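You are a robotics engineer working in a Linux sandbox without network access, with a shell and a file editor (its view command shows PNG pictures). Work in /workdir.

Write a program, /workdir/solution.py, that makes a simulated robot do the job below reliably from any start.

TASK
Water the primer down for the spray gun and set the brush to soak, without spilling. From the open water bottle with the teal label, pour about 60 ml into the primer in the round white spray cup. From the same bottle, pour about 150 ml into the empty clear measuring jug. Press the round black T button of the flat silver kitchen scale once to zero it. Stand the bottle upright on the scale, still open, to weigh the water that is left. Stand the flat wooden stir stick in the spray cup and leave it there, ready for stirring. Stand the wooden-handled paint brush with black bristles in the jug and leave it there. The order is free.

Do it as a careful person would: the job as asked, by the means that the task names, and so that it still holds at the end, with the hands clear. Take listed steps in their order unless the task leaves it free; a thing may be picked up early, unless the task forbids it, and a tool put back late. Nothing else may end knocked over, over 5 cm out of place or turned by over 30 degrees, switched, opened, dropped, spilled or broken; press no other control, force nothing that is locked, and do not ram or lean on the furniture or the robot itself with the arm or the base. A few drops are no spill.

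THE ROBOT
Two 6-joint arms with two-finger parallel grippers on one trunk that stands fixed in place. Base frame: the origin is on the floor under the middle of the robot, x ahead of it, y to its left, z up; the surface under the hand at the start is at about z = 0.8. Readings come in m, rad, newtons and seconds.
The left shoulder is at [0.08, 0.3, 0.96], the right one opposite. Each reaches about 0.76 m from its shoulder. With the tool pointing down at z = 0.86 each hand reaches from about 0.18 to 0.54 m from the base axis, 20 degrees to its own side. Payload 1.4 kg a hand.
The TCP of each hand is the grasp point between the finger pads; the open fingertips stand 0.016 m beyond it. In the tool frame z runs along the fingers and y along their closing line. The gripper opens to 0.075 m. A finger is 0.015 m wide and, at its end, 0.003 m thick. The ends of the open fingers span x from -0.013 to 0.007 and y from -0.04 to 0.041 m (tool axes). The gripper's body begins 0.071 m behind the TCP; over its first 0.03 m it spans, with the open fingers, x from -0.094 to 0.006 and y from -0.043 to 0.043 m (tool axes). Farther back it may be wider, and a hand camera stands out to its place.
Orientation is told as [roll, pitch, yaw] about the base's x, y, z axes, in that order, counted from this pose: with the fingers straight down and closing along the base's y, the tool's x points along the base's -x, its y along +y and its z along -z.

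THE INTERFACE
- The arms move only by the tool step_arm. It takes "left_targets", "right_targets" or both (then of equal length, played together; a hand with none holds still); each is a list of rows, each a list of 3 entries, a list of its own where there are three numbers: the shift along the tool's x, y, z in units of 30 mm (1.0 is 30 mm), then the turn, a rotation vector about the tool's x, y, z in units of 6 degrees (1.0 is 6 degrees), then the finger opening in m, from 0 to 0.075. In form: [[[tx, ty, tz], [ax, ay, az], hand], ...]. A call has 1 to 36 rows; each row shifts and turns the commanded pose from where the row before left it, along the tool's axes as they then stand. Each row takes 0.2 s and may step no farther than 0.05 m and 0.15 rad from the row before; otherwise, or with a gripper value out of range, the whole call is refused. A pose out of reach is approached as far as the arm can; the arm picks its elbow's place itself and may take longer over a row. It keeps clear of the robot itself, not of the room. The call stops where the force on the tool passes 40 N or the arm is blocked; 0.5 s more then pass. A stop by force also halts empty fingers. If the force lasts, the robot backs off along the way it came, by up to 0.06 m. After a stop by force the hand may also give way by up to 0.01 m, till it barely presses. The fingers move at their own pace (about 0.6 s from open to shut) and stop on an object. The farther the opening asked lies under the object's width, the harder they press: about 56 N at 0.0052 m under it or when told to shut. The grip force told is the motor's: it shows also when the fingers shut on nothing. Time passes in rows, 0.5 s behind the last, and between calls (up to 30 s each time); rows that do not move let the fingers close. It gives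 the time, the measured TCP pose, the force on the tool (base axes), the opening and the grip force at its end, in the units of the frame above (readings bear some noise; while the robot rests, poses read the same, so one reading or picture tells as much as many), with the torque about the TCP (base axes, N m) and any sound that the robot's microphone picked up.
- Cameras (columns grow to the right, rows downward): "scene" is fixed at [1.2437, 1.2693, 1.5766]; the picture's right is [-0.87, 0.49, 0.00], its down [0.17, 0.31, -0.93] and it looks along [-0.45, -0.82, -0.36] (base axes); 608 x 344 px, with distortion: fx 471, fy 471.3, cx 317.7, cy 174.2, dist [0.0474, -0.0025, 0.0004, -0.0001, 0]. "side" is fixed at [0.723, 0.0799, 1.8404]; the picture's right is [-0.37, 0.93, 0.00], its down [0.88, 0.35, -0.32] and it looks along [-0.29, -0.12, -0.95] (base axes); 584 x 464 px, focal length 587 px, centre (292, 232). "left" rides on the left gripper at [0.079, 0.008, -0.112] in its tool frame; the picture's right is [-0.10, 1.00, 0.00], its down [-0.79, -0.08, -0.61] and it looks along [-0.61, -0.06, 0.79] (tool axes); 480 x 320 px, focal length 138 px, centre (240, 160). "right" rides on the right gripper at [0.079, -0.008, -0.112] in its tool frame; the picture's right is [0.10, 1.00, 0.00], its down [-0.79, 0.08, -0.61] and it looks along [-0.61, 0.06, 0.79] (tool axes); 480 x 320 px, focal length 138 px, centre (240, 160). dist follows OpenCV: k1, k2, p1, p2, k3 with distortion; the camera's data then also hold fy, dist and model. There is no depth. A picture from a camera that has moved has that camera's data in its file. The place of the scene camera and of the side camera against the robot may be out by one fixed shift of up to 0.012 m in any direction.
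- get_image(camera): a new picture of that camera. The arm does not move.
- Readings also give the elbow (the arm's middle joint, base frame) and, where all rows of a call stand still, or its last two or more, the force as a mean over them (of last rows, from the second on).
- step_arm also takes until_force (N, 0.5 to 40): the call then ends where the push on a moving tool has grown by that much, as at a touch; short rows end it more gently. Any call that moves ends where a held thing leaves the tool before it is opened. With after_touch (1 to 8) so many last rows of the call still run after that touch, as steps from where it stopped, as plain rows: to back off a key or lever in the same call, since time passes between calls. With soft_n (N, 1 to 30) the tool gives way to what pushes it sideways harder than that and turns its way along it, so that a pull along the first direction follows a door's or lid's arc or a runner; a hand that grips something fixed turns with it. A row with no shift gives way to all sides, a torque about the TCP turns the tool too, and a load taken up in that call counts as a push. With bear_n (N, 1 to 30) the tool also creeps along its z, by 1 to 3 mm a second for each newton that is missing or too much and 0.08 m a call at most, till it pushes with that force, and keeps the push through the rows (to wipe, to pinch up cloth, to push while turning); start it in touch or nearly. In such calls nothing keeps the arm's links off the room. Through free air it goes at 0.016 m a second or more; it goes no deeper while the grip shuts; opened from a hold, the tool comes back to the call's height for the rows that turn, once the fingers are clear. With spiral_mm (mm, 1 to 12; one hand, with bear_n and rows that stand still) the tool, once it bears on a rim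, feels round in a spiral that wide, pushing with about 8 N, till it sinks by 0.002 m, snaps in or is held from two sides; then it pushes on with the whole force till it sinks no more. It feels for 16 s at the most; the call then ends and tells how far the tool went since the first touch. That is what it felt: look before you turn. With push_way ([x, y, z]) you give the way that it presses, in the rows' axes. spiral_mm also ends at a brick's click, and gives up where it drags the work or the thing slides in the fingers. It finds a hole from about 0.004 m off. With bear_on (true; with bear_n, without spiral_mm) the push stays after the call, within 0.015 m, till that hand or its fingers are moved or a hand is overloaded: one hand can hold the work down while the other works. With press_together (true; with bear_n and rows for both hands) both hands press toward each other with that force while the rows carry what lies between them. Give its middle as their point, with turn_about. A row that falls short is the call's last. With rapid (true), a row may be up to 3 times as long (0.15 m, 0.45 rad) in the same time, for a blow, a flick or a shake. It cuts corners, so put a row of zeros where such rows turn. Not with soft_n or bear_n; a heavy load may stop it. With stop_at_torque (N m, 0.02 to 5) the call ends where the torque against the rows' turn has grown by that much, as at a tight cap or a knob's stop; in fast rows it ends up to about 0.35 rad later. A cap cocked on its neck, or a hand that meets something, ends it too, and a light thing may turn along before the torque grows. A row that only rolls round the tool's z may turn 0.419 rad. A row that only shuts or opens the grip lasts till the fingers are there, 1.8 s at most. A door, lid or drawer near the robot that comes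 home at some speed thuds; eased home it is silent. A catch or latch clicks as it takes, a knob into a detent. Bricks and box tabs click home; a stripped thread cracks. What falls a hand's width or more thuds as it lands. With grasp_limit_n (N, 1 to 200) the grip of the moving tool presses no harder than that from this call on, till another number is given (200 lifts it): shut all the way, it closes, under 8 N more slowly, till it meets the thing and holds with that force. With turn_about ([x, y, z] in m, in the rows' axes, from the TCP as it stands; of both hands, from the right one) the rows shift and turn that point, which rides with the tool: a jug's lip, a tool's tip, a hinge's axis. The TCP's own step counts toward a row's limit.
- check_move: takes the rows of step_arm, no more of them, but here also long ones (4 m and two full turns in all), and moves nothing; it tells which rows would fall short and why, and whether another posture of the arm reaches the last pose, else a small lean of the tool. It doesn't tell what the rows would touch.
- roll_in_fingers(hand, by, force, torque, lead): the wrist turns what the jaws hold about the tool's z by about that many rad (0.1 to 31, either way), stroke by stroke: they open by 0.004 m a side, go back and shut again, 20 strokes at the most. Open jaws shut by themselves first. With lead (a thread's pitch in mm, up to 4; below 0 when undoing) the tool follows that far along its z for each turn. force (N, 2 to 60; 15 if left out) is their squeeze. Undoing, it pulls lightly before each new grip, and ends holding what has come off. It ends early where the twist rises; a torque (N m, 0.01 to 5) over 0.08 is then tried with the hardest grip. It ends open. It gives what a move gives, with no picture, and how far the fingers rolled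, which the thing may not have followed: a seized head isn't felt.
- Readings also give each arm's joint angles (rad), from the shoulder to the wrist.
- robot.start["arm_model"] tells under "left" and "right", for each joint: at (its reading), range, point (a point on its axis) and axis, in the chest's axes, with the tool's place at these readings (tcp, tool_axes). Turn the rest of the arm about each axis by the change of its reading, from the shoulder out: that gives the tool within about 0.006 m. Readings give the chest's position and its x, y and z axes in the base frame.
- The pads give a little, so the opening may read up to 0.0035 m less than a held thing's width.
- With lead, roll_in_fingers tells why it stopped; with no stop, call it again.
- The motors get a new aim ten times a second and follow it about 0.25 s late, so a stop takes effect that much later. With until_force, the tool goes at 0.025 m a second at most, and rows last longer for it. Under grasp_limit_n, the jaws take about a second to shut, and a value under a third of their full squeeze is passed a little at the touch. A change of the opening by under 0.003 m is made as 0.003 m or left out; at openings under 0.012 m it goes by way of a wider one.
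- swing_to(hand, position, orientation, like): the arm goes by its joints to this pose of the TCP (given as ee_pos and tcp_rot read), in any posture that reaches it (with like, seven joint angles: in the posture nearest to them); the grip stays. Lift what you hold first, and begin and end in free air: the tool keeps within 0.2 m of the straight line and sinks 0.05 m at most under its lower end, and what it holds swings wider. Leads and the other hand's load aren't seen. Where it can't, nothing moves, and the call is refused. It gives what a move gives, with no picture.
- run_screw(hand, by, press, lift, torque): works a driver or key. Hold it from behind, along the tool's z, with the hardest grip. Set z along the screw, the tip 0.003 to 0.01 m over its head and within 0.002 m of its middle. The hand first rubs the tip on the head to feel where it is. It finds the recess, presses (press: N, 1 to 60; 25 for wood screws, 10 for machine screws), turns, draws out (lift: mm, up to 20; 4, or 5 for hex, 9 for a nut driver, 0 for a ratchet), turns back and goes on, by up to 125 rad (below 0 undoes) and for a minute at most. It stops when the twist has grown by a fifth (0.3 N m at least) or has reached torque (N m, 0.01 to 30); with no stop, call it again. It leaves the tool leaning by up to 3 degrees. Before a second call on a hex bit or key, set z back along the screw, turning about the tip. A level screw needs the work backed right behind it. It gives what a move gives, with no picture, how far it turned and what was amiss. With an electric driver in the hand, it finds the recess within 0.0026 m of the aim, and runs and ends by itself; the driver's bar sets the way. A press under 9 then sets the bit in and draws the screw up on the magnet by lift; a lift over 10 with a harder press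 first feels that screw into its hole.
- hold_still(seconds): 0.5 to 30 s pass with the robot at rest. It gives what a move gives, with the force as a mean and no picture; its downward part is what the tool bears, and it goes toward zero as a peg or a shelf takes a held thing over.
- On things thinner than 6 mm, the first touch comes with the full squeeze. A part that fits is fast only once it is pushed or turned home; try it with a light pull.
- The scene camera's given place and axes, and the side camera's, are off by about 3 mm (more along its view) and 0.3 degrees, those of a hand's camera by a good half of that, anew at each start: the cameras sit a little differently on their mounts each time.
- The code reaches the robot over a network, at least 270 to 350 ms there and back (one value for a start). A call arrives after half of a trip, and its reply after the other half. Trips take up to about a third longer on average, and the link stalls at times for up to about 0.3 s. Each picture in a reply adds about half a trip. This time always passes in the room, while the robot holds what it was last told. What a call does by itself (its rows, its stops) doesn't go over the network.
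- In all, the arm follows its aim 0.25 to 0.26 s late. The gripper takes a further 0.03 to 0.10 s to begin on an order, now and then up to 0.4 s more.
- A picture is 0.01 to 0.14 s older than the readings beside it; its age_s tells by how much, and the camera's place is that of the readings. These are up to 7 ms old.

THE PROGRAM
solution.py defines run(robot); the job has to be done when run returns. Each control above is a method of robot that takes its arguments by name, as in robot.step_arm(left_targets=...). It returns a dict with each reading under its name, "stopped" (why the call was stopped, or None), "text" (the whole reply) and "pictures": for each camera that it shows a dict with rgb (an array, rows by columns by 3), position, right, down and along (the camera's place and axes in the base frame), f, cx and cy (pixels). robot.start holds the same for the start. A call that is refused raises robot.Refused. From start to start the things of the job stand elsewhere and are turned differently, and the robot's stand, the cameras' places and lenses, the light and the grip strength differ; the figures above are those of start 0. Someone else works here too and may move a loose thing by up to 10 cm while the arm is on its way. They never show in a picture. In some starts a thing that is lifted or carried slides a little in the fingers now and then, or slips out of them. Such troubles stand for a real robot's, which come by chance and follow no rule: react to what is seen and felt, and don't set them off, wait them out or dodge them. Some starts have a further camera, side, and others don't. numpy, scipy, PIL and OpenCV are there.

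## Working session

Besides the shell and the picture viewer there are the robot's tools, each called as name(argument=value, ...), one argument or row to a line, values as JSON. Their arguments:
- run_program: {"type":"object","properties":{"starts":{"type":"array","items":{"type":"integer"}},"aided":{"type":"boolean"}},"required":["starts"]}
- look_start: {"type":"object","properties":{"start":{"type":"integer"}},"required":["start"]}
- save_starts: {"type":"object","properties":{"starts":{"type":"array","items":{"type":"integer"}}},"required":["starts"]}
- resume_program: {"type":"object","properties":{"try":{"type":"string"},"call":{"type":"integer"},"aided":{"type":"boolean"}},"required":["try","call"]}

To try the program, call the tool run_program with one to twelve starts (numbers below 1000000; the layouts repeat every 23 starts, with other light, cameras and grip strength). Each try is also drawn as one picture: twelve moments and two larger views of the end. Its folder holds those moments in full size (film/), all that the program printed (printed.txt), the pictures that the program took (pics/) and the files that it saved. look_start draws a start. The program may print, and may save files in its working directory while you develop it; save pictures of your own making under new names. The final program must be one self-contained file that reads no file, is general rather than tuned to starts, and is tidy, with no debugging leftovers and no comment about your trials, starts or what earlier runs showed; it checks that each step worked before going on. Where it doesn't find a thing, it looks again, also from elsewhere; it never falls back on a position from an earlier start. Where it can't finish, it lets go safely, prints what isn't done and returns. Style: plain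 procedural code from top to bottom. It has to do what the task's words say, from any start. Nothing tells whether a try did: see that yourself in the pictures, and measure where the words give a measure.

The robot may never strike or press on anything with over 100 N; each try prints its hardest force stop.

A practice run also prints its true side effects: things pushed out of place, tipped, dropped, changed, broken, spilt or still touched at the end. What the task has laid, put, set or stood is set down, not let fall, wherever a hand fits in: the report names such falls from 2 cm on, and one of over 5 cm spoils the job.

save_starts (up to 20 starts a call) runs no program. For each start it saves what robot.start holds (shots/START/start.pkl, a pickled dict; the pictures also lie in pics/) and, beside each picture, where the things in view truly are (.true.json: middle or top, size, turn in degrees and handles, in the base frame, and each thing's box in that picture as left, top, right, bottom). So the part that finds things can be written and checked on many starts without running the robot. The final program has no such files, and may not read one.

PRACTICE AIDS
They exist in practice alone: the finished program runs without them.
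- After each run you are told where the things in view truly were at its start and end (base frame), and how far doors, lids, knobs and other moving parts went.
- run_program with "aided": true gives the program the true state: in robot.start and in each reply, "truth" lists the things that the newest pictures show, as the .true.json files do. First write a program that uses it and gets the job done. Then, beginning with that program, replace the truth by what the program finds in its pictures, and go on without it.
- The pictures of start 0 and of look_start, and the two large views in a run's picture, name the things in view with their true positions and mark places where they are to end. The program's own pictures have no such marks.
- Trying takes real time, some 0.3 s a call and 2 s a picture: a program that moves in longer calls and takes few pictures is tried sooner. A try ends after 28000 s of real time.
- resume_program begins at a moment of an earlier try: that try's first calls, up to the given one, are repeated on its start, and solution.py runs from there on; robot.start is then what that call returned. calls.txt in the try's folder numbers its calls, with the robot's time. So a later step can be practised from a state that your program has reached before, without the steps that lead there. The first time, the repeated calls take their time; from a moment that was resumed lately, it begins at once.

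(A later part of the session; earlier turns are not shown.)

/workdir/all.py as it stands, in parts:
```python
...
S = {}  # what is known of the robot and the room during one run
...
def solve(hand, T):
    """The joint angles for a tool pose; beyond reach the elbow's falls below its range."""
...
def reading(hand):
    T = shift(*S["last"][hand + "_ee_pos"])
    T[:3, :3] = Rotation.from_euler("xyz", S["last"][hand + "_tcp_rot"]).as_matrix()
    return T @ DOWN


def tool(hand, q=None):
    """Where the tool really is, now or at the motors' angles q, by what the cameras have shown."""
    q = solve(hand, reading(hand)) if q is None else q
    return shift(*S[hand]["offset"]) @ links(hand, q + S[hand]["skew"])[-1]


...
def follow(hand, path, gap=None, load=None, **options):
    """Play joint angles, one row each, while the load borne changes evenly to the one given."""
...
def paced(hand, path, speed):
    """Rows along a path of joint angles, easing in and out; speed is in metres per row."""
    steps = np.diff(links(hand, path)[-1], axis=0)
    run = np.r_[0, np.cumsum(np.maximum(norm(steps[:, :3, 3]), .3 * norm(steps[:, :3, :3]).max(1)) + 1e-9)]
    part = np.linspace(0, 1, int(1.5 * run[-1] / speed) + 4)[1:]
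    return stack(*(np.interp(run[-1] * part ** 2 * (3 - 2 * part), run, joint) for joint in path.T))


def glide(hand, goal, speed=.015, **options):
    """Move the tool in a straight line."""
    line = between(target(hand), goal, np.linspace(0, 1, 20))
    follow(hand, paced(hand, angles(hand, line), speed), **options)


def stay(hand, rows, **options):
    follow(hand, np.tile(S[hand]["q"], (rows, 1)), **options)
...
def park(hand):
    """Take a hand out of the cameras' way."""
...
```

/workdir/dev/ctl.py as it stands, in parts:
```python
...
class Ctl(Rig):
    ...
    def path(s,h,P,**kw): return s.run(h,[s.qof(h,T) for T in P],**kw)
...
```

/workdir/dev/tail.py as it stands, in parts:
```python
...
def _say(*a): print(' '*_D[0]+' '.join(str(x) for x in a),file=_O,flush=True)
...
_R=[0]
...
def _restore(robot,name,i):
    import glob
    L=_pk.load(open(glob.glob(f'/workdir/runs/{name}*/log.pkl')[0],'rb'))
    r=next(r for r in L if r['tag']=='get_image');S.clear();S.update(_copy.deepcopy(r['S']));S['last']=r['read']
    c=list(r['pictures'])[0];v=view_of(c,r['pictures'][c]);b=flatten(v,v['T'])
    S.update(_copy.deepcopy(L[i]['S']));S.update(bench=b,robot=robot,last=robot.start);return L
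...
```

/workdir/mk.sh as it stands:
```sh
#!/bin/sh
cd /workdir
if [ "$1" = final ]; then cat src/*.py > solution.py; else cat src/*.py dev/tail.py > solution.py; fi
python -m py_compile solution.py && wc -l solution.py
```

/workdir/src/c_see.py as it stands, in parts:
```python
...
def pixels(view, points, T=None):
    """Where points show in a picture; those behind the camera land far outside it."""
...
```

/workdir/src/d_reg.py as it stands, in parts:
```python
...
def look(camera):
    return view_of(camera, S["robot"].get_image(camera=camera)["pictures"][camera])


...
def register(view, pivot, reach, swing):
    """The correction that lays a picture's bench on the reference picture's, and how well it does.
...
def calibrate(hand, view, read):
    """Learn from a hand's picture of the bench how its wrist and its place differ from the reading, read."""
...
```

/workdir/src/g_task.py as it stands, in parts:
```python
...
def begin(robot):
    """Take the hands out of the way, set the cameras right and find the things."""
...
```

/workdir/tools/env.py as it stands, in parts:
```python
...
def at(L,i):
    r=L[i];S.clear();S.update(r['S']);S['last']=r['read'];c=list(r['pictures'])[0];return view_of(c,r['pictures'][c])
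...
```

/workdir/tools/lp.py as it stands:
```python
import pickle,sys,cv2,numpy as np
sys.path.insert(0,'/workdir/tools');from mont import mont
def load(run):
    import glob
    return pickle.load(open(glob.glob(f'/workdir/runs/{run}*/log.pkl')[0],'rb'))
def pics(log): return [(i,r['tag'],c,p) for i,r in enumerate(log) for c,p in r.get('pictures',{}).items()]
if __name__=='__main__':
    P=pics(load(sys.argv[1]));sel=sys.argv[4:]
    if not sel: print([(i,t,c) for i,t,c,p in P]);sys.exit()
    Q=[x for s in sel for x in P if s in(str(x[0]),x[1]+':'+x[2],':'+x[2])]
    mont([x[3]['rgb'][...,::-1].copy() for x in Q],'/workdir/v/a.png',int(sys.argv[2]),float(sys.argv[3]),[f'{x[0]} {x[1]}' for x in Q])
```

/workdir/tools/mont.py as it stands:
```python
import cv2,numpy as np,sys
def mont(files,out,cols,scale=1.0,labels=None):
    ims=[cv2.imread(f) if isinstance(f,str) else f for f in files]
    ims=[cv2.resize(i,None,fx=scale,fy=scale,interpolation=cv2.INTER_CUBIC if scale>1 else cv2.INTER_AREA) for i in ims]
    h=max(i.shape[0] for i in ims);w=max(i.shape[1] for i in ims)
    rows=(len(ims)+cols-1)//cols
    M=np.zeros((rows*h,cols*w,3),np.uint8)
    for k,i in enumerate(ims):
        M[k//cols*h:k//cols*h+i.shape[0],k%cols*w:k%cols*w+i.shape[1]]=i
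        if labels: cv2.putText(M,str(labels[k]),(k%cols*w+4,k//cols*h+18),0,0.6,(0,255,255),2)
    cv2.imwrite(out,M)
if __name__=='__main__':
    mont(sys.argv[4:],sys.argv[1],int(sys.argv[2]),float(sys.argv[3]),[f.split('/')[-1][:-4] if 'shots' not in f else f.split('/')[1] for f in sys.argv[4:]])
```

run_program(
  starts=[13,21,14,22,6,20],
  aided=true,
)

```text
start 13: the program ran to its end; ended at 589 s after 233 calls; force stops 0; side effects: none; picture: runs/017_start13/film.png
truly, at the start (base frame, m): kitchen scale tare button middle [0.454, 0.175, 0.819], slid to -0.0 (shut 0.0, open 0.002); water bottle middle [0.822, 0.172, 0.9], turned -114.0 degrees; spray cup middle [0.506, 0.047, 0.859], turned -87.0 degrees; measuring jug middle [0.599, -0.135, 0.873], turned -158.0 degrees; kitchen scale pan top [0.558, 0.23, 0.818], turned -90.0 degrees; stir stick middle [0.371, 0.025, 0.802], turned -86.0 degrees; paint brush middle [0.419, -0.265, 0.808], turned -180.0 degrees; water bottle cap middle [0.41, 0.27, 0.805], turned -90.0 degrees; kitchen scale middle [0.54, 0.23, 0.809], turned -90.0 degrees
truly, at the end (base frame, m): kitchen scale tare button middle [0.454, 0.175, 0.819], slid to -0.0 (shut 0.0, open 0.002); water bottle middle [0.565, 0.243, 0.918], turned -155.0 degrees; spray cup middle [0.506, 0.047, 0.859], turned -87.0 degrees; measuring jug middle [0.601, -0.134, 0.873], turned -158.0 degrees; kitchen scale pan top [0.558, 0.23, 0.818], turned -90.0 degrees; stir stick middle [0.548, 0.065, 0.937], turned -159.0 degrees; paint brush middle [0.646, -0.119, 0.903], turned -138.0 degrees; water bottle cap middle [0.41, 0.27, 0.805], turned -90.0 degrees; kitchen scale middle [0.54, 0.23, 0.809], turned -90.0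 degrees
truly, parts that move: kitchen scale tare button slides from 0 (shut) to 2 (open) mm: -0 at the start, -0 to 2 on the way, -0 at the end
Mishap: the arm was stopped: stopped in row 1 (left hand): the held thing left the tool; the commanded pose is now the measured one
Mishap: the bottle has slipped out
By the scale, the jug got 155 ml and the cup 61 ml.

start 21: the program ran to its end; ended at 601 s after 233 calls; force stops 0; side effects: none; picture: runs/017_start21/film.png
truly, at the start (base frame, m): kitchen scale tare button middle [0.404, 0.275, 0.819], slid to -0.0 (shut 0.0, open 0.002); water bottle middle [0.77, 0.256, 0.9], turned -134.0 degrees; spray cup middle [0.551, 0.137, 0.86], turned 13.0 degrees; measuring jug middle [0.52, -0.075, 0.872], turned -90.0 degrees; kitchen scale pan top [0.508, 0.33, 0.818], turned -90.0 degrees; stir stick middle [0.362, 0.088, 0.802], turned -65.0 degrees; paint brush middle [0.369, -0.165, 0.808], turned -180.0 degrees; water bottle cap middle [0.36, 0.37, 0.805], turned -90.0 degrees; kitchen scale middle [0.49, 0.33, 0.809], turned -90.0 degrees
truly, at the end (base frame, m): kitchen scale tare button middle [0.404, 0.275, 0.819], slid to -0.0 (shut 0.0, open 0.002); water bottle middle [0.513, 0.333, 0.918], turned -89.0 degrees; spray cup middle [0.551, 0.137, 0.86], turned 13.0 degrees; measuring jug middle [0.52, -0.075, 0.872], turned -90.0 degrees; kitchen scale pan top [0.508, 0.33, 0.818], turned -90.0 degrees; stir stick middle [0.578, 0.103, 0.935], turned 131.0 degrees; paint brush middle [0.528, -0.038, 0.9], turned -122.0 degrees; water bottle cap middle [0.36, 0.37, 0.805], turned -90.0 degrees; kitchen scale middle [0.49, 0.33, 0.809], turned -90.0 degrees
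truly, parts that move: kitchen scale tare button slides from 0 (shut) to 2 (open) mm: -0 at the start, -0 to 2 on the way, -0 at the end
By the scale, the jug got 157 ml and the cup 63 ml.

start 14: the program ran to its end; ended at 729 s after 294 calls; force stops 0; side effects: none; picture: runs/017_start14/film.png
truly, at the start (base frame, m): kitchen scale tare button middle [0.454, 0.175, 0.819], slid to -0.0 (shut 0.0, open 0.002); water bottle middle [0.718, 0.087, 0.9], turned -149.0 degrees; spray cup middle [0.522, 0.024, 0.859], turned -9.0 degrees; measuring jug middle [0.57, -0.175, 0.872], turned -90.0 degrees; kitchen scale pan top [0.558, 0.23, 0.818], turned -90.0 degrees; stir stick middle [0.42, 0.03, 0.802], turned -90.0 degrees; paint brush middle [0.419, -0.265, 0.808], turned -180.0 degrees; water bottle cap middle [0.41, 0.27, 0.805], turned -90.0 degrees; kitchen scale middle [0.54, 0.23, 0.809], turned -90.0 degrees
truly, at the end (base frame, m): kitchen scale tare button middle [0.454, 0.175, 0.819], slid to -0.0 (shut 0.0, open 0.002); water bottle middle [0.554, 0.23, 0.918], turned -48.0 degrees; spray cup middle [0.522, 0.024, 0.859], turned -9.0 degrees; measuring jug middle [0.57, -0.175, 0.872], turned -90.0 degrees; kitchen scale pan top [0.558, 0.23, 0.818], turned -90.0 degrees; stir stick middle [0.553, -0.006, 0.936], turned 136.0 degrees; paint brush middle [0.566, -0.154, 0.914], turned 56.0 degrees; kitchen scale middle [0.54, 0.23, 0.809], turned -90.0 degrees; water bottle cap middle [0.41, 0.27, 0.805], turned -90.0 degrees; paint can key middle [0.934, 0.271, 0.803], turned -51.0 degrees
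truly, parts that move: kitchen scale tare button slides from 0 (shut) to 2 (open) mm: -0 at the start, -0 to 1.7 on the way, -0 at the end
Mishap: the arm was stopped: stopped in row 7 (right hand): the held thing left the tool; the commanded pose is now the measured one
Mishap: the brush lies on the bench
Mishap: the brush is not where it was
Mishap: the fingers missed the brush
Mishap: the brush is not where it was
Mishap: the fingers missed the brush
Not done: standing the brush in the jug
By the scale, the jug got 150 ml and the cup 70 ml.

start 22: the program ran to its end; ended at 688 s after 264 calls; force stops 0; side effects: none; picture: runs/017_start22/film.png
truly, at the start (base frame, m): kitchen scale tare button middle [0.504, 0.125, 0.819], slid to -0.0 (shut 0.0, open 0.002); water bottle middle [0.765, 0.062, 0.9], turned 140.0 degrees; spray cup middle [0.6, -0.022, 0.859], turned -87.0 degrees; measuring jug middle [0.624, -0.197, 0.872], turned -15.0 degrees; kitchen scale pan top [0.608, 0.18, 0.818], turned -90.0 degrees; stir stick middle [0.469, -0.099, 0.802], turned 77.0 degrees; paint brush middle [0.469, -0.315, 0.808], turned -180.0 degrees; water bottle cap middle [0.46, 0.22, 0.805], turned -90.0 degrees; kitchen scale middle [0.59, 0.18, 0.809], turned -90.0 degrees
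truly, at the end (base frame, m): kitchen scale tare button middle [0.504, 0.125, 0.819], slid to -0.0 (shut 0.0, open 0.002); water bottle middle [0.614, 0.178, 0.917], turned 161.0 degrees; spray cup middle [0.6, -0.022, 0.859], turned -87.0 degrees; measuring jug middle [0.624, -0.196, 0.872], turned -15.0 degrees; kitchen scale pan top [0.608, 0.18, 0.818], turned -90.0 degrees; stir stick middle [0.64, -0.001, 0.936], turned -152.0 degrees; paint brush middle [0.624, -0.178, 0.9], turned -133.0 degrees; water bottle cap middle [0.46, 0.22, 0.805], turned -90.0 degrees
truly, parts that move: kitchen scale tare button slides from 0 (shut) to 2 (open) mm: -0 at the start, -0 to 2 on the way, -0 at the end
By the scale, the jug got 154 ml and the cup 64 ml.

start 6: the program ran to its end; ended at 754 s after 286 calls; force stops 0; side effects: none; picture: runs/017_start6/film.png
truly, at the start (base frame, m): kitchen scale tare button middle [0.504, 0.225, 0.819], slid to -0.0 (shut 0.0, open 0.002); water bottle middle [0.75, 0.052, 0.9], turned -29.0 degrees; spray cup middle [0.585, 0.085, 0.859], turned 93.0 degrees; measuring jug middle [0.593, -0.089, 0.872], turned -161.0 degrees; kitchen scale pan top [0.608, 0.28, 0.818], turned -90.0 degrees; stir stick middle [0.47, 0.08, 0.802], turned -90.0 degrees; paint brush middle [0.469, -0.215, 0.808], turned -180.0 degrees; water bottle cap middle [0.46, 0.32, 0.805], turned -90.0 degrees; kitchen scale middle [0.59, 0.28, 0.809], turned -90.0 degrees
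truly, at the end (base frame, m): kitchen scale tare button middle [0.504, 0.225, 0.819], slid to -0.0 (shut 0.0, open 0.002); water bottle middle [0.61, 0.296, 0.917], turned 13.0 degrees; spray cup middle [0.585, 0.085, 0.859], turned 93.0 degrees; measuring jug middle [0.594, -0.088, 0.872], turned -161.0 degrees; kitchen scale pan top [0.608, 0.28, 0.818], turned -90.0 degrees; stir stick middle [0.625, 0.088, 0.932], turned -175.0 degrees; paint brush middle [0.628, -0.071, 0.9], turned -136.0 degrees; water bottle cap middle [0.46, 0.32, 0.805], turned -90.0 degrees; kitchen scale middle [0.59, 0.28, 0.809], turned -90.0 degrees
truly, parts that move: kitchen scale tare button slides from 0 (shut) to 2 (open) mm: -0 at the start, -0 to 1.5 on the way, -0 at the end
Mishap: the fingers missed the stick
By the scale, the jug got 143 ml and the cup 59 ml.

start 20: the program ran to its end; ended at 721 s after 264 calls; force stops 0; side effects: none; picture: runs/017_start20/film.png
truly, at the start (base frame, m): kitchen scale tare button middle [0.454, 0.175, 0.819], slid to -0.0 (shut 0.0, open 0.002); water bottle middle [0.721, 0.062, 0.9], turned -7.0 degrees; spray cup middle [0.604, 0.038, 0.86], turned -93.0 degrees; measuring jug middle [0.533, -0.152, 0.872], turned 2.0 degrees; kitchen scale pan top [0.558, 0.23, 0.818], turned -90.0 degrees; stir stick middle [0.38, 0.018, 0.802], turned 91.0 degrees; paint brush middle [0.419, -0.265, 0.808], turned -180.0 degrees; water bottle cap middle [0.41, 0.27, 0.805], turned -90.0 degrees; kitchen scale middle [0.54, 0.23, 0.809], turned -90.0 degrees
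truly, at the end (base frame, m): kitchen scale tare button middle [0.454, 0.175, 0.819], slid to -0.0 (shut 0.0, open 0.002); water bottle middle [0.565, 0.231, 0.917], turned 58.0 degrees; spray cup middle [0.604, 0.038, 0.86], turned -93.0 degrees; measuring jug middle [0.533, -0.152, 0.872], turned 2.0 degrees; kitchen scale pan top [0.558, 0.23, 0.818], turned -90.0 degrees; stir stick middle [0.649, 0.039, 0.937], turned -178.0 degrees; paint brush middle [0.529, -0.135, 0.9], turned -115.0 degrees; water bottle cap middle [0.41, 0.27, 0.805], turned -90.0 degrees; kitchen scale middle [0.54, 0.23, 0.809], turned -90.0 degrees
truly, parts that move: kitchen scale tare button slides from 0 (shut) to 2 (open) mm: -0 at the start, -0 to 2 on the way, -0 at the end
Mishap: the stick is not where it was
By the scale, the jug got 142 ml and the cup 72 ml.
```

```bash
cd /workdir && grep -hE "^END" runs/017*/out.txt; for s in 13 21 14 22 6 20; do echo "== $s"; grep -E "POURED|WEIGH|> pour|cal left" runs/017_start$s/out.txt | grep -v "> pour" | awk '/cal left/{if(n++!=2)next}1' | sed "s/{'jug': //; s/'cup': //; s/}//; s/ true.*//; s/POURED //; s/WEIGH //" | tr '\n' '|' | tr -s ' '; echo; done; grep -n -B14 -A22 "left the tool" runs/017_start13/out.txt | grep -v "plan bent" | cut -c1-170 | head -60
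```

```text
END {'jug': 155, 'cup': 61} 130 t 584.4 real 1510 calls 234
END {'jug': 150, 'cup': 70} 126 t 728.3 real 1686 calls 295
END {'jug': 142, 'cup': 72} 132 t 715.5 real 1697 calls 265
END {'jug': 157, 'cup': 63} 126 t 597.0 real 1432 calls 234
END {'jug': 154, 'cup': 64} 128 t 683.3 real 1665 calls 265
END {'jug': 143, 'cup': 59} 144 t 749.2 real 1786 calls 287
== 13
 cal left True [-17 2 1] [-3.1 -0.1 -1.7] q=0.38|346 0, 0 bias 0.0| jug tilt 85.37|258 88, 0 bias 0.89| jug tilt 88.9|191 155, 0 bias 0.97| cup tilt 91.78|130 155, 61 bias 0.5|
== 21
 cal left True [2 6 4] [ 0.8 -0.8 3.4] q=0.50|346 0, 0 bias 0.0| jug tilt 87.17|189 157, 0 bias -0.86| cup tilt 89.71|143 157, 46 bias -0.82| cup tilt 90.78|126 157, 63 bias -0.73|
== 14
 cal left True [13 -8 -3] [3.3 2.6 3.9] q=0.44|346 0, 0 bias 0.0| jug tilt 85.55|256 90, 0 bias 0.97| jug tilt 88.45|196 150, 0 bias 0.78| cup tilt 90.85|158 150, 38 bias 1.15| cup tilt 91.82|126 150, 70 bias 0.3|
== 22
 cal left True [19 11 -5] [ 2.8 -1.8 -2.7] q=0.45|346 0, 0 bias 0.0| jug tilt 85.64|242 104, 0 bias 0.35| jug tilt 87.88|192 154, 0 bias -0.0| cup tilt 90.61|148 154, 44 bias 0.36| cup tilt 91.21|145 154, 47 bias 0.79| cup tilt 91.58|128 154, 64 bias 0.18|
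== 6
 cal left True [-4 0 -4] [-0.1 0.8 1.2] q=0.47|346 0, 0 bias 0.0| jug tilt 86.04|231 115, 0 bias 0.18| jug tilt 87.54|203 143, 0 bias 0.23| cup tilt 90.31|150 143, 53 bias 0.17| cup tilt 91.01|149 143, 54 bias 0.81| cup tilt 91.24|144 143, 59 bias 0.76|
== 20
 cal left True [-3 -1 1] [-1.3 -1.6 1.7] q=0.48|346 0, 0 bias 0.0| jug tilt 86.37|204 142, 0 bias -0.89| cup tilt 88.67|175 142, 29 bias -0.11| cup tilt 90.14|159 142, 45 bias 0.5| cup tilt 90.92|132 142, 72 bias -0.25|
27- plan [-0.185  0.021  0.125  0.012] cost 12.43
28-   l #18 n=18 at [0.7   0.198 0.957] err [-1  0 -2] [0.1 0.4 0.1] op 0.0749 0.0 F [-3.4, 0.4, 2.2]
29- survey sca 0.60/102[-3  1] bot 0.59/239[-6  4] cup 0.60/87[-4  1] jug 0.36/145 sti 0.83/129[-4  2] bru 0.64/59[-5  6] 
30- fit bottle left21 q=0.49 w=135 moved [-1  1 -4] [-0.3  0.1  0. ] | vs truth [-8  5 -4] tilt 0.3/0
31-   l #22 n=8 at [0.749 0.188 0.926] err [-2  1  1] [0.1 0.2 0.2] op 0.0749 0.0 F [-7.6, 0.7, 0.8]
32- fit bottle left23 q=0.56 w=154 moved [ 0  0 -3] [-0.5  0.8 -0. ] | vs truth [-6  4 -3] tilt 0.9/0
33-   l #24 n=9 at [0.808 0.177 0.925] err [ -2   0 -15] [ 0.4  2.  -0. ] op 0.0749 0.1 F [5.5, -0.6, -1.4]
34-   l #25 n=1 at [0.808 0.177 0.925] err [ 3 -2 31] [-0.6 -4.8 -0.2] op 0.0482 7.9 F [8.3, -1.3, 0.8]
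35-   l #26 n=3 at [0.808 0.177 0.925] err [ 3 -2 36] [-0.7 -6.  -0.1] op 0.0482 7.8 F [7.7, -1.5, 1.1]
36-   l #27 n=5 at [0.808 0.177 0.925] err [ 3 -3 42] [-0.8 -6.8 -0.1] op 0.0482 7.5 F [10.2, -1.0, -2.0]
37-   l #28 n=9 at [0.793 0.18  0.985] err [ 0 -1 26] [-0.3 -4.3  0.1] op 0.0482 7.5 F [-7.6, 1.1, -3.7]
38-> stand_bottle scale #29 t=66.5 real=137
39- plan [0.449] cost 0.95
41: ! 29 ['stopped in row 1 (left hand): the held thing left the tool; the commanded pose is now the measured one']
42: TROUBLE the arm was stopped: stopped in row 1 (left hand): the held thing left the tool; the commanded pose is now the measured one
43-> recover #30 t=68.2 real=150
44- plan [0. 0.] cost 2.48
45- > park left #30 t=68.2 real=150
46-    l #30 n=32 at [0.45 0.45 1.1 ] err [16  3 23] [2.9 3.2 0.4] op 0.0 40.3 F [1.0, 0.2, -0.8]
47- plan [0. 0.] cost 0.00
48- > park right #32 t=76.7 real=159
49- survey sca 0.62/129>0.62[-3  1] cup 0.53/133>0.53[-5  2] jug 0.33/172>0.33 sti 0.80/136>0.80[-4  2] bru 0.50/101>0.50[-5  6] 
50-> stand_bottle scale #34 t=76.7 real=168
51- plan [0.45] cost 0.95
52-   l #34 n=19 at [0.551 0.229 1.024] err [ 2 -1 29] [-2.  -5.3 -0.1] op 0.0 39.8 F [-4.8, 3.0, 1.1]
53- survey sca 0.61/108[-3  1] cup 0.63/100[-5  2] jug 0.32/172 sti 0.89/112[-4  4] bru 0.51/94[-5  6] 
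54- TROUBLE the bottle has slipped out
55-> recover #37 t=89.2 real=181
56- plan [0. 0.] cost 0.00
57- > park left #37 t=89.2 real=181
58-    l #37 n=18 at [0.29 0.45 1.05] err [-1 -1  1] [-0.1 -0.5  0.3] op 0.0 40.0 F [-2.8, -1.7, -4.6]
59- plan [0. 0.] cost 0.00
60- > park right #39 t=96.3 real=189
61- survey sca 0.63/129>0.63[-3  1] bot 0.47/233>0.59[-6  4] cup 0.53/133>0.53[-5  2] jug 0.32/172>0.32 sti 0.80/136>0.80[-4  2] bru 0.50/101>0.50[-5  6] ['bottle']
62-> take_bottle #41 t=96.3 real=197
63- plan [-0.159  0.146  0.125  0.001] cost 0.69
64-   l #41 n=22 at [0.678 0.2   0.971] err [-1 -1  1] [ 0.1 -0.  -0.3] op 0.0749 0.0 F [-8.5, 1.7, 1.4]
```

```bash
cd /workdir && python - <<'E'
import sys;sys.path.insert(0,'tools')
from env import *
L=load('017_start13')
for i in (22,24,25,26,27,28,29,30,31):
    r=L[i];print(i,r['tag'],r['t'],np.round(r['left_joint angles'],2),r['left_ee_pos'],'cmdq',solve('left',r['S']['left']['command']).round(2),r['S']['left']['command'][:3,3].round(3),[l[:150] for l in r['text'].split('\n') if not l.startswith(('t:','left_','right_','chest'))])
E
ls runs/017_start13/film
```

```text
22 step_arm 54.6 [ 0.15  1.06  0.    1.24 -0.65  1.54 -0.03] [0.7604, 0.1901, 0.9094] cmdq [-0.15  1.08  1.22 -0.64 -0.03  0.04] [0.762 0.19  0.902] ["left joints allow a turn about the tool's z of: [1.92, -2.094]"]
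24 step_arm 57.9 [ 0.16  1.48  0.    0.41 -0.21  1.54 -0.03] [0.8184, 0.1782, 0.8904] cmdq [-0.16  1.48  0.41 -0.24 -0.02  0.04] [0.82  0.176 0.897] ["left joints allow a turn about the tool's z of: [1.92, -2.094]"]
25 step_arm 60.5 [ 0.16  1.46  0.    0.39 -0.29  1.54 -0.04] [0.8252, 0.1755, 0.9361] cmdq [-0.16  1.48  0.41 -0.24 -0.02  0.04] [0.82  0.176 0.897] ["left joints allow a turn about the tool's z of: [1.92, -2.094]"]
26 step_arm 61.9 [ 0.16  1.46  0.    0.39 -0.31  1.54 -0.04] [0.8259, 0.1756, 0.9409] cmdq [-0.16  1.48  0.41 -0.24 -0.02  0.04] [0.82  0.176 0.897] ["left joints allow a turn about the tool's z of: [1.92, -2.094]"]
27 step_arm 63.8 [ 0.16  1.44  0.    0.42 -0.34  1.55 -0.04] [0.8257, 0.1749, 0.947] cmdq [-0.16  1.45  0.39 -0.32 -0.02  0.04] [0.826 0.175 0.951] ["left joints allow a turn about the tool's z of: [1.745, -1.222]"]
28 step_arm 66.5 [ 0.16  1.19  0.    0.72 -0.33  1.55 -0.04] [0.8069, 0.1795, 0.9912] cmdq [-0.16  1.18  0.68 -0.33 -0.02  0.04] [0.808 0.179 1.02 ] ["left joints allow a turn about the tool's z of: [1.92, -2.094]"]
29 step_arm 68.2 [ 0.16  1.19  0.    0.68 -0.31  1.55 -0.04] [0.8075, 0.1788, 1.0033] cmdq [-0.4   0.36  2.14 -1.11  0.84  0.12] [0.565 0.227 1.039] ["left joints allow a turn about the tool's z of: [1.92, -2.094]", 'stopped in row 1 (left hand): the held thing left the tool; the commanded pose is now the measured one']
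30 step_arm 75.6 [-0.29 -0.18  0.    2.01  0.02  1.7  -0.07] [0.4757, 0.4512, 1.104] cmdq [ 0.33 -0.28  2.18 -0.18  0.08  0.01] [0.461 0.452 1.11 ] ["left joints allow a turn about the tool's z of: [1.92, -2.094]"]
31 swing_to 76.7 [-0.32 -0.27  0.    2.17 -0.16  1.66 -0.02] [0.4631, 0.4523, 1.1095] cmdq [ 0.33 -0.28  2.18 -0.18  0.08  0.01] [0.461 0.452 1.11 ] []
00_0s.png
01_40s.png
02_78s.png
03_126s.png
04_165s.png
05_229s.png
06_300s.png
07_380s.png
08_453s.png
09_520s.png
10_559s.png
11_589s.png
```

```bash
cd /workdir && for s in 13 21 14 22 6 20; do echo "== $s"; awk '/> take_bottle/{f=1;n++} /> (stand_bottle|pour)/{f=0} f&&n<=2' runs/017_start$s/out.txt | grep -E "plan \[|  l #" | grep -v "n=3 " | tail -n +1 | sed -E 's/ +l #[0-9]+ n=[0-9]+ at \[[^]]*\] err//; s/ F .*//; s/\] \[[^]]*\] op/]/; s/ +/ /g' | awk '{printf "%s%s", (/plan/?"\n":" |"), $0}'; echo; done | cut -c1-260
```

```text
== 13

 plan [-0.185 0.021 0.125 0.012] cost 12.43 | [-1 0 -2] 0.0749 0.0 | [-2 1 1] 0.0749 0.0 | [ -2 0 -15] 0.0749 0.1 | [ 3 -2 31] 0.0482 7.9 | [ 3 -3 42] 0.0482 7.5 | [ 0 -1 26] 0.0482 7.5
 plan [-0.159 0.146 0.125 0.001] cost 0.69 | [-1 -1 1] 0.0749 0.0 | [ 0 -1 0] 0.0749 0.0 | [ 1 -1 6] 0.0749 0.1 | [1 0 3] 0.0554 8.3 | [2 0 4] 0.0554 8.8 | [ -2 0 -10] 0.0554 8.5
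== 21

 plan [-0.071 0.157 0.125 0. ] cost 0.00 | [1 0 3] 0.0745 0.1 | [0 2 0] 0.0745 0.1 | [ 0 2 -1] 0.0745 0.0 | [0 0 0] 0.0557 9.5 | [0 0 2] 0.0554 9.4 | [-1 -1 -8] 0.0554 8.7
 plan [1.07 0.22 0.09 0. ] cost 0.41 | [-1 1 -3] 0.075 0.0 | [-1 0 -1] 0.075 0.1 | [-1 1 -3] 0.075 0.0 | [ 0 0 -3] 0.0575 6.9 | [ 0 1 -1] 0.0561 9.2 | [-1 0 -2] 0.0561 9.2
== 14

 plan [-0.67 0.3 0.121 0. ] cost 0.00 | [ 0 1 -3] 0.075 0.0 | [0 0 2] 0.075 0.1 | [0 0 1] 0.075 0.1 | [ 0 -1 0] 0.0572 7.6 | [ 1 -2 2] 0.0556 10.9 | [ 0 1 -4] 0.0556 11.6
 plan [-1.072 0.22 0.09 0. ] cost 0.50 | [-3 0 -2] 0.0746 0.0 | [-1 -1 -1] 0.0746 0.1 | [-3 -1 -4] 0.0746 0.1 | [ 0 0 -3] 0.0574 8.8 | [ 0 -2 -1] 0.0552 11.1 | [-1 1 -3] 0.0552 10.8
== 22

 plan [-0.325 0.165 0.125 0.001] cost 0.39 | [-1 0 -2] 0.0748 0.0 | [0 0 1] 0.0748 0.1 | [0 1 3] 0.0748 0.0 | [1 1 3] 0.0571 9.6 | [1 1 6] 0.0564 8.3 | [ 1 1 -6] 0.0564 8.7
 plan [-1.191 0.22 0.09 0. ] cost 0.04 | [-4 -1 -4] 0.0751 0.1 | [ 0 -1 2] 0.0751 0.1 | [1 0 2] 0.0751 0.1 | [2 0 3] 0.0561 9.9 | [4 0 5] 0.0558 8.4 | [ 1 1 -2] 0.0558 7.7
== 6

 plan [-0.835 0.143 0.125 0.003] cost 7.11 | [ 0 -1 0] 0.0748 0.1 | [-1 0 0] 0.0748 0.1 | [-1 1 0] 0.0748 0.0 | [0 1 0] 0.0571 7.5 | [1 1 3] 0.0571 7.4 | [ -1 2 -13] 0.0571 7.5
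 plan [-1.093 0.22 0.09 0. ] cost 0.35 | [-4 0 -8] 0.0751 0.0 | [ 0 1 -2] 0.0751 0.1 | [0 2 0] 0.0751 0.1 | [ 0 3 -2] 0.0568 7.7 | [ 0 2 -2] 0.0568 7.7 | [ 0 2 -5] 0.0568 7.2
== 20

 plan [-0.61 0.35 0.125 0.002] cost 2.62 | [ 0 1 -4] 0.0749 0.2 | [0 0 0] 0.0749 0.0 | [ 0 -1 -1] 0.0749 0.0 | [1 0 0] 0.0588 14.1 | [ 2 -1 1] 0.0575 8.8 | [ 0 2 -5] 0.0575 8.9
 plan [-1.164 0.22 0.09 0. ] cost 0.21 | [2 2 0] 0.0746 0.1 | [-1 0 -3] 0.0746 0.1 | [ 0 0 -1] 0.0746 0.0 | [ 0 0 -3] 0.0575 9.9 | [ 0 0 -2] 0.0573 8.7 | [ 0 1 -3] 0.0571 7.1
```

```bash
cd /workdir && cat > dev/resume.py <<'E'
def _run(robot):
    L=_restore(robot,'017_start13',23);S['left']['offset']=L[24]['S']['left']['offset']
    goal=tool('left',L[24]['S']['left']['q'])
    def see():
        for c in ('left','side','scene'): look(c)
        t=_TR['water bottle'];_say(t['centre'],t['tilt'],tool('left')[:3,3],np.round(S['last']['left_joint angles'],3))
    glide('left',goal);see()
    stay('left',3);see()
    stay('left',1,gap=0,grasp_limit_n=12);see()
    stay('left',3);see()
E
./mk.sh
```

```text
1477 solution.py
```

resume_program(
  try="017_start13",
  call=23,
  aided=true,
)

```text
start 13: the program ran to its end; ended at 73 s after 18 calls; force stops 0; side effects: none; picture: runs/018_start13/film.png
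truly, at the start (base frame, m): kitchen scale tare button middle [0.454, 0.175, 0.819], slid to -0.0 (shut 0.0, open 0.002); water bottle middle [0.822, 0.172, 0.9], turned -114.0 degrees; spray cup middle [0.506, 0.047, 0.859], turned -87.0 degrees; measuring jug middle [0.599, -0.135, 0.873], turned -158.0 degrees; kitchen scale pan top [0.558, 0.23, 0.818], turned -90.0 degrees; stir stick middle [0.371, 0.025, 0.802], turned -86.0 degrees; paint brush middle [0.419, -0.265, 0.808], turned -180.0 degrees; water bottle cap middle [0.41, 0.27, 0.805], turned -90.0 degrees; kitchen scale middle [0.54, 0.23, 0.809], turned -90.0 degrees
truly, at the end (base frame, m): kitchen scale tare button middle [0.454, 0.175, 0.819], slid to -0.0 (shut 0.0, open 0.002); water bottle middle [0.835, 0.166, 0.9], turned -108.0 degrees; spray cup middle [0.506, 0.047, 0.859], turned -87.0 degrees; measuring jug middle [0.599, -0.135, 0.873], turned -158.0 degrees; kitchen scale pan top [0.558, 0.23, 0.818], turned -90.0 degrees; stir stick middle [0.371, 0.025, 0.802], turned -86.0 degrees; paint brush middle [0.419, -0.265, 0.808], turned -180.0 degrees; paint can key middle [0.934, 0.271, 0.803], turned -51.0 degrees; kitchen scale middle [0.54, 0.23, 0.809], turned -90.0 degrees; dust sheet middle [1.025, 0.0, 0.8], its own corners [[0.625, 0.62, 0.8], [0.625, -0.62, 0.8], [1.425, -0.62, 0.8], [1.425, 0.62, 0.8]], 100% lying open; water bottle cap middle [0.41, 0.27, 0.805], turned -90.0 degrees; primer can middle [1.203, 0.077, 0.894], turned -90.0 degrees
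truly, parts that move: kitchen scale tare button slides from 0 (shut) to 2 (open) mm: -0 at the start, -0 to 2 on the way, -0 at the end
```

```bash
cd /workdir && rm dev/resume.py && ./mk.sh && cut -c1-170 runs/018_start13/out.txt && cat > tools/b7.py <<'E'
from env import *
L=load('018_start13');ims=[]
for i,r in enumerate(L):
    if r['tag']=='get_image' and i<17:
        v=at(L,i);c=list(r['pictures'])[0]
        if c=='left': ims.append(cv2.resize(v['rgb'][:260,110:370,::-1],(360,360)))
        else:
            uv=pixels(v,np.array([.79,.175,.92]));ims.append(cv2.resize(cv2.getRectSubPix(v['rgb'][...,::-1].copy(),(110,110),(float(uv[0]),float(uv[1]))),(360,360),interpolation=cv2.INTER_CUBIC))
mont([ims[k] for k in (0,1,2,6,7,8)],'/workdir/v/a.png',3,1,list('aaabbb'))
E
python tools/b7.py
```

```text
1477 solution.py
  l #1 n=9 at [0.808 0.177 0.925] err [ -2   0 -14] [ 0.4  2.  -0. ] op 0.0749 0.1 F [3.5, 0.5, -0.6]
[0.822, 0.172, 0.9] 0 [0.806 0.178 0.912] [ 0.155  1.484  0.     0.412 -0.215  1.543 -0.033]
  l #5 n=3 at [0.808 0.177 0.925] err [ -3   0 -26] [ 0.5  2.4 -0.1] op 0.0749 0.1 F [10.2, -0.8, -3.3]
[0.822, 0.172, 0.9] 0 [0.806 0.177 0.9  ] [ 0.155  1.504  0.     0.41  -0.225  1.543 -0.033]
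  l #9 n=1 at [0.808 0.177 0.925] err [-1 -1 -9] [0.4 1.1 0.1] op 0.0 40.0 F [6.4, -1.6, -1.3]
[0.835, 0.166, 0.9] 0 [0.807 0.177 0.916] [ 0.157  1.487  0.     0.403 -0.222  1.55  -0.037]
  l #13 n=3 at [0.808 0.177 0.925] err [ -2  -1 -10] [0.5 1.2 0.1] op 0.0 40.6 F [6.2, -0.4, -1.0]
[0.835, 0.166, 0.9] 0 [0.807 0.177 0.916] [ 0.157  1.487  0.     0.403 -0.223  1.55  -0.037]
END {'jug': 0, 'cup': 0} None t 70.7 real 108 calls 19
```

View /workdir/v/a.png

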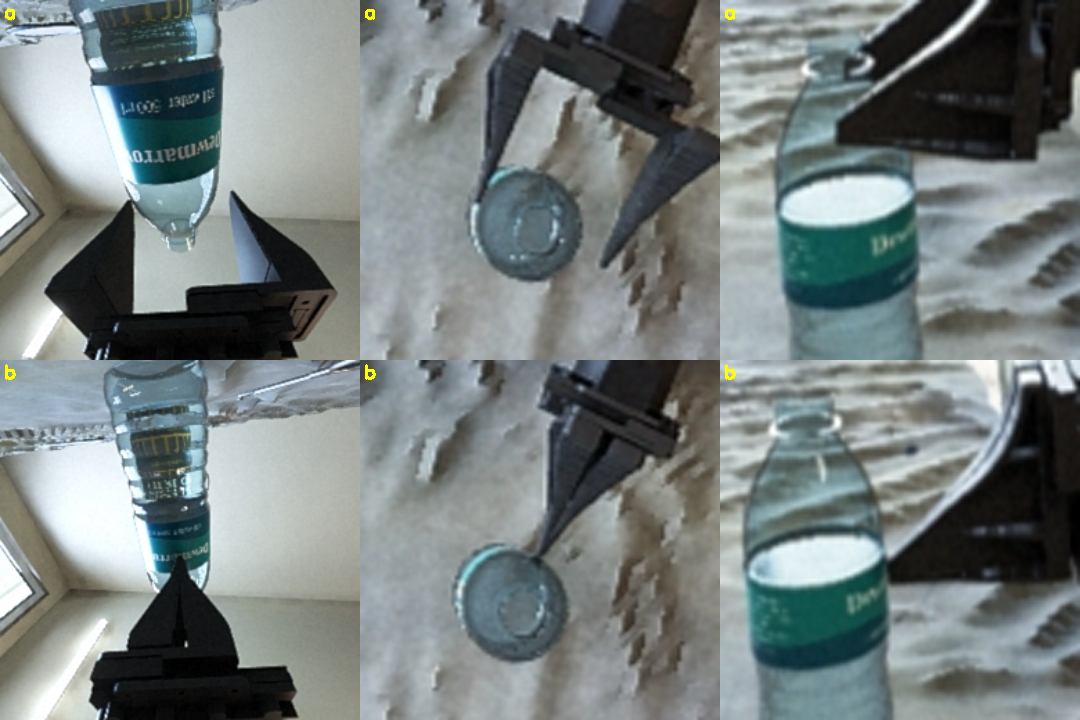

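```bash
cd /workdir && cat > dev/resume.py <<'E'
def _run(robot):
    begin(robot);D=[]
    for h,pan in (('left',0.),('right',0.1)):
        def to(q):
            try: follow(h,paced(h,np.linspace(S[h]['q'],q,10),.03))
            except Trouble as e: _say(str(e)[:60]);return
            v=look(h);T=tool(h);c,m=register(v,T[:3,3],.012,.03);_R[0]=m
            D.append((h,solve(h,reading(h)),c@T,m,S['last'][h+'_joint angles']))
            S[h]['sure']=False;calibrate(h,v,reading(h))
        for th in (1.5,1.2,1.0,.8,.65,.55,.47,.4,.34,.28,.22,.16):
            lift=1.25-th/2;to(np.array([pan,lift,th+.24,2.55-lift-th-.24-.24,0,0]))
        park(h)
    _pk.dump((D,S['origin']),open('sing.pkl','wb'))
E
./mk.sh
```

```text
1477 solution.py
```

run_program(
  starts=[13],
  aided=true,
)

```text
start 13: the program ran to its end; ended at 125 s after 62 calls; force stops 0; side effects: none; picture: runs/019_start13/film.png
truly, at the start (base frame, m): kitchen scale tare button middle [0.454, 0.175, 0.819], slid to -0.0 (shut 0.0, open 0.002); water bottle middle [0.822, 0.172, 0.9], turned -114.0 degrees; spray cup middle [0.506, 0.047, 0.859], turned -87.0 degrees; measuring jug middle [0.599, -0.135, 0.873], turned -158.0 degrees; kitchen scale pan top [0.558, 0.23, 0.818], turned -90.0 degrees; stir stick middle [0.371, 0.025, 0.802], turned -86.0 degrees; paint brush middle [0.419, -0.265, 0.808], turned -180.0 degrees; water bottle cap middle [0.41, 0.27, 0.805], turned -90.0 degrees; kitchen scale middle [0.54, 0.23, 0.809], turned -90.0 degrees
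truly, at the end (base frame, m): kitchen scale tare button middle [0.454, 0.175, 0.819], slid to -0.0 (shut 0.0, open 0.002); water bottle middle [0.822, 0.172, 0.9], turned -114.0 degrees; spray cup middle [0.506, 0.047, 0.859], turned -87.0 degrees; measuring jug middle [0.604, -0.134, 0.873], turned -152.0 degrees; kitchen scale pan top [0.558, 0.23, 0.818], turned -90.0 degrees; stir stick middle [0.371, 0.025, 0.802], turned -86.0 degrees; paint brush middle [0.419, -0.265, 0.808], turned -180.0 degrees; water bottle cap middle [0.41, 0.27, 0.805], turned -90.0 degrees; kitchen scale middle [0.54, 0.23, 0.809], turned -90.0 degrees
truly, parts that move: kitchen scale tare button slides from 0 (shut) to 2 (open) mm: -0 at the start, -0 to -0 on the way, -0 at the end
```

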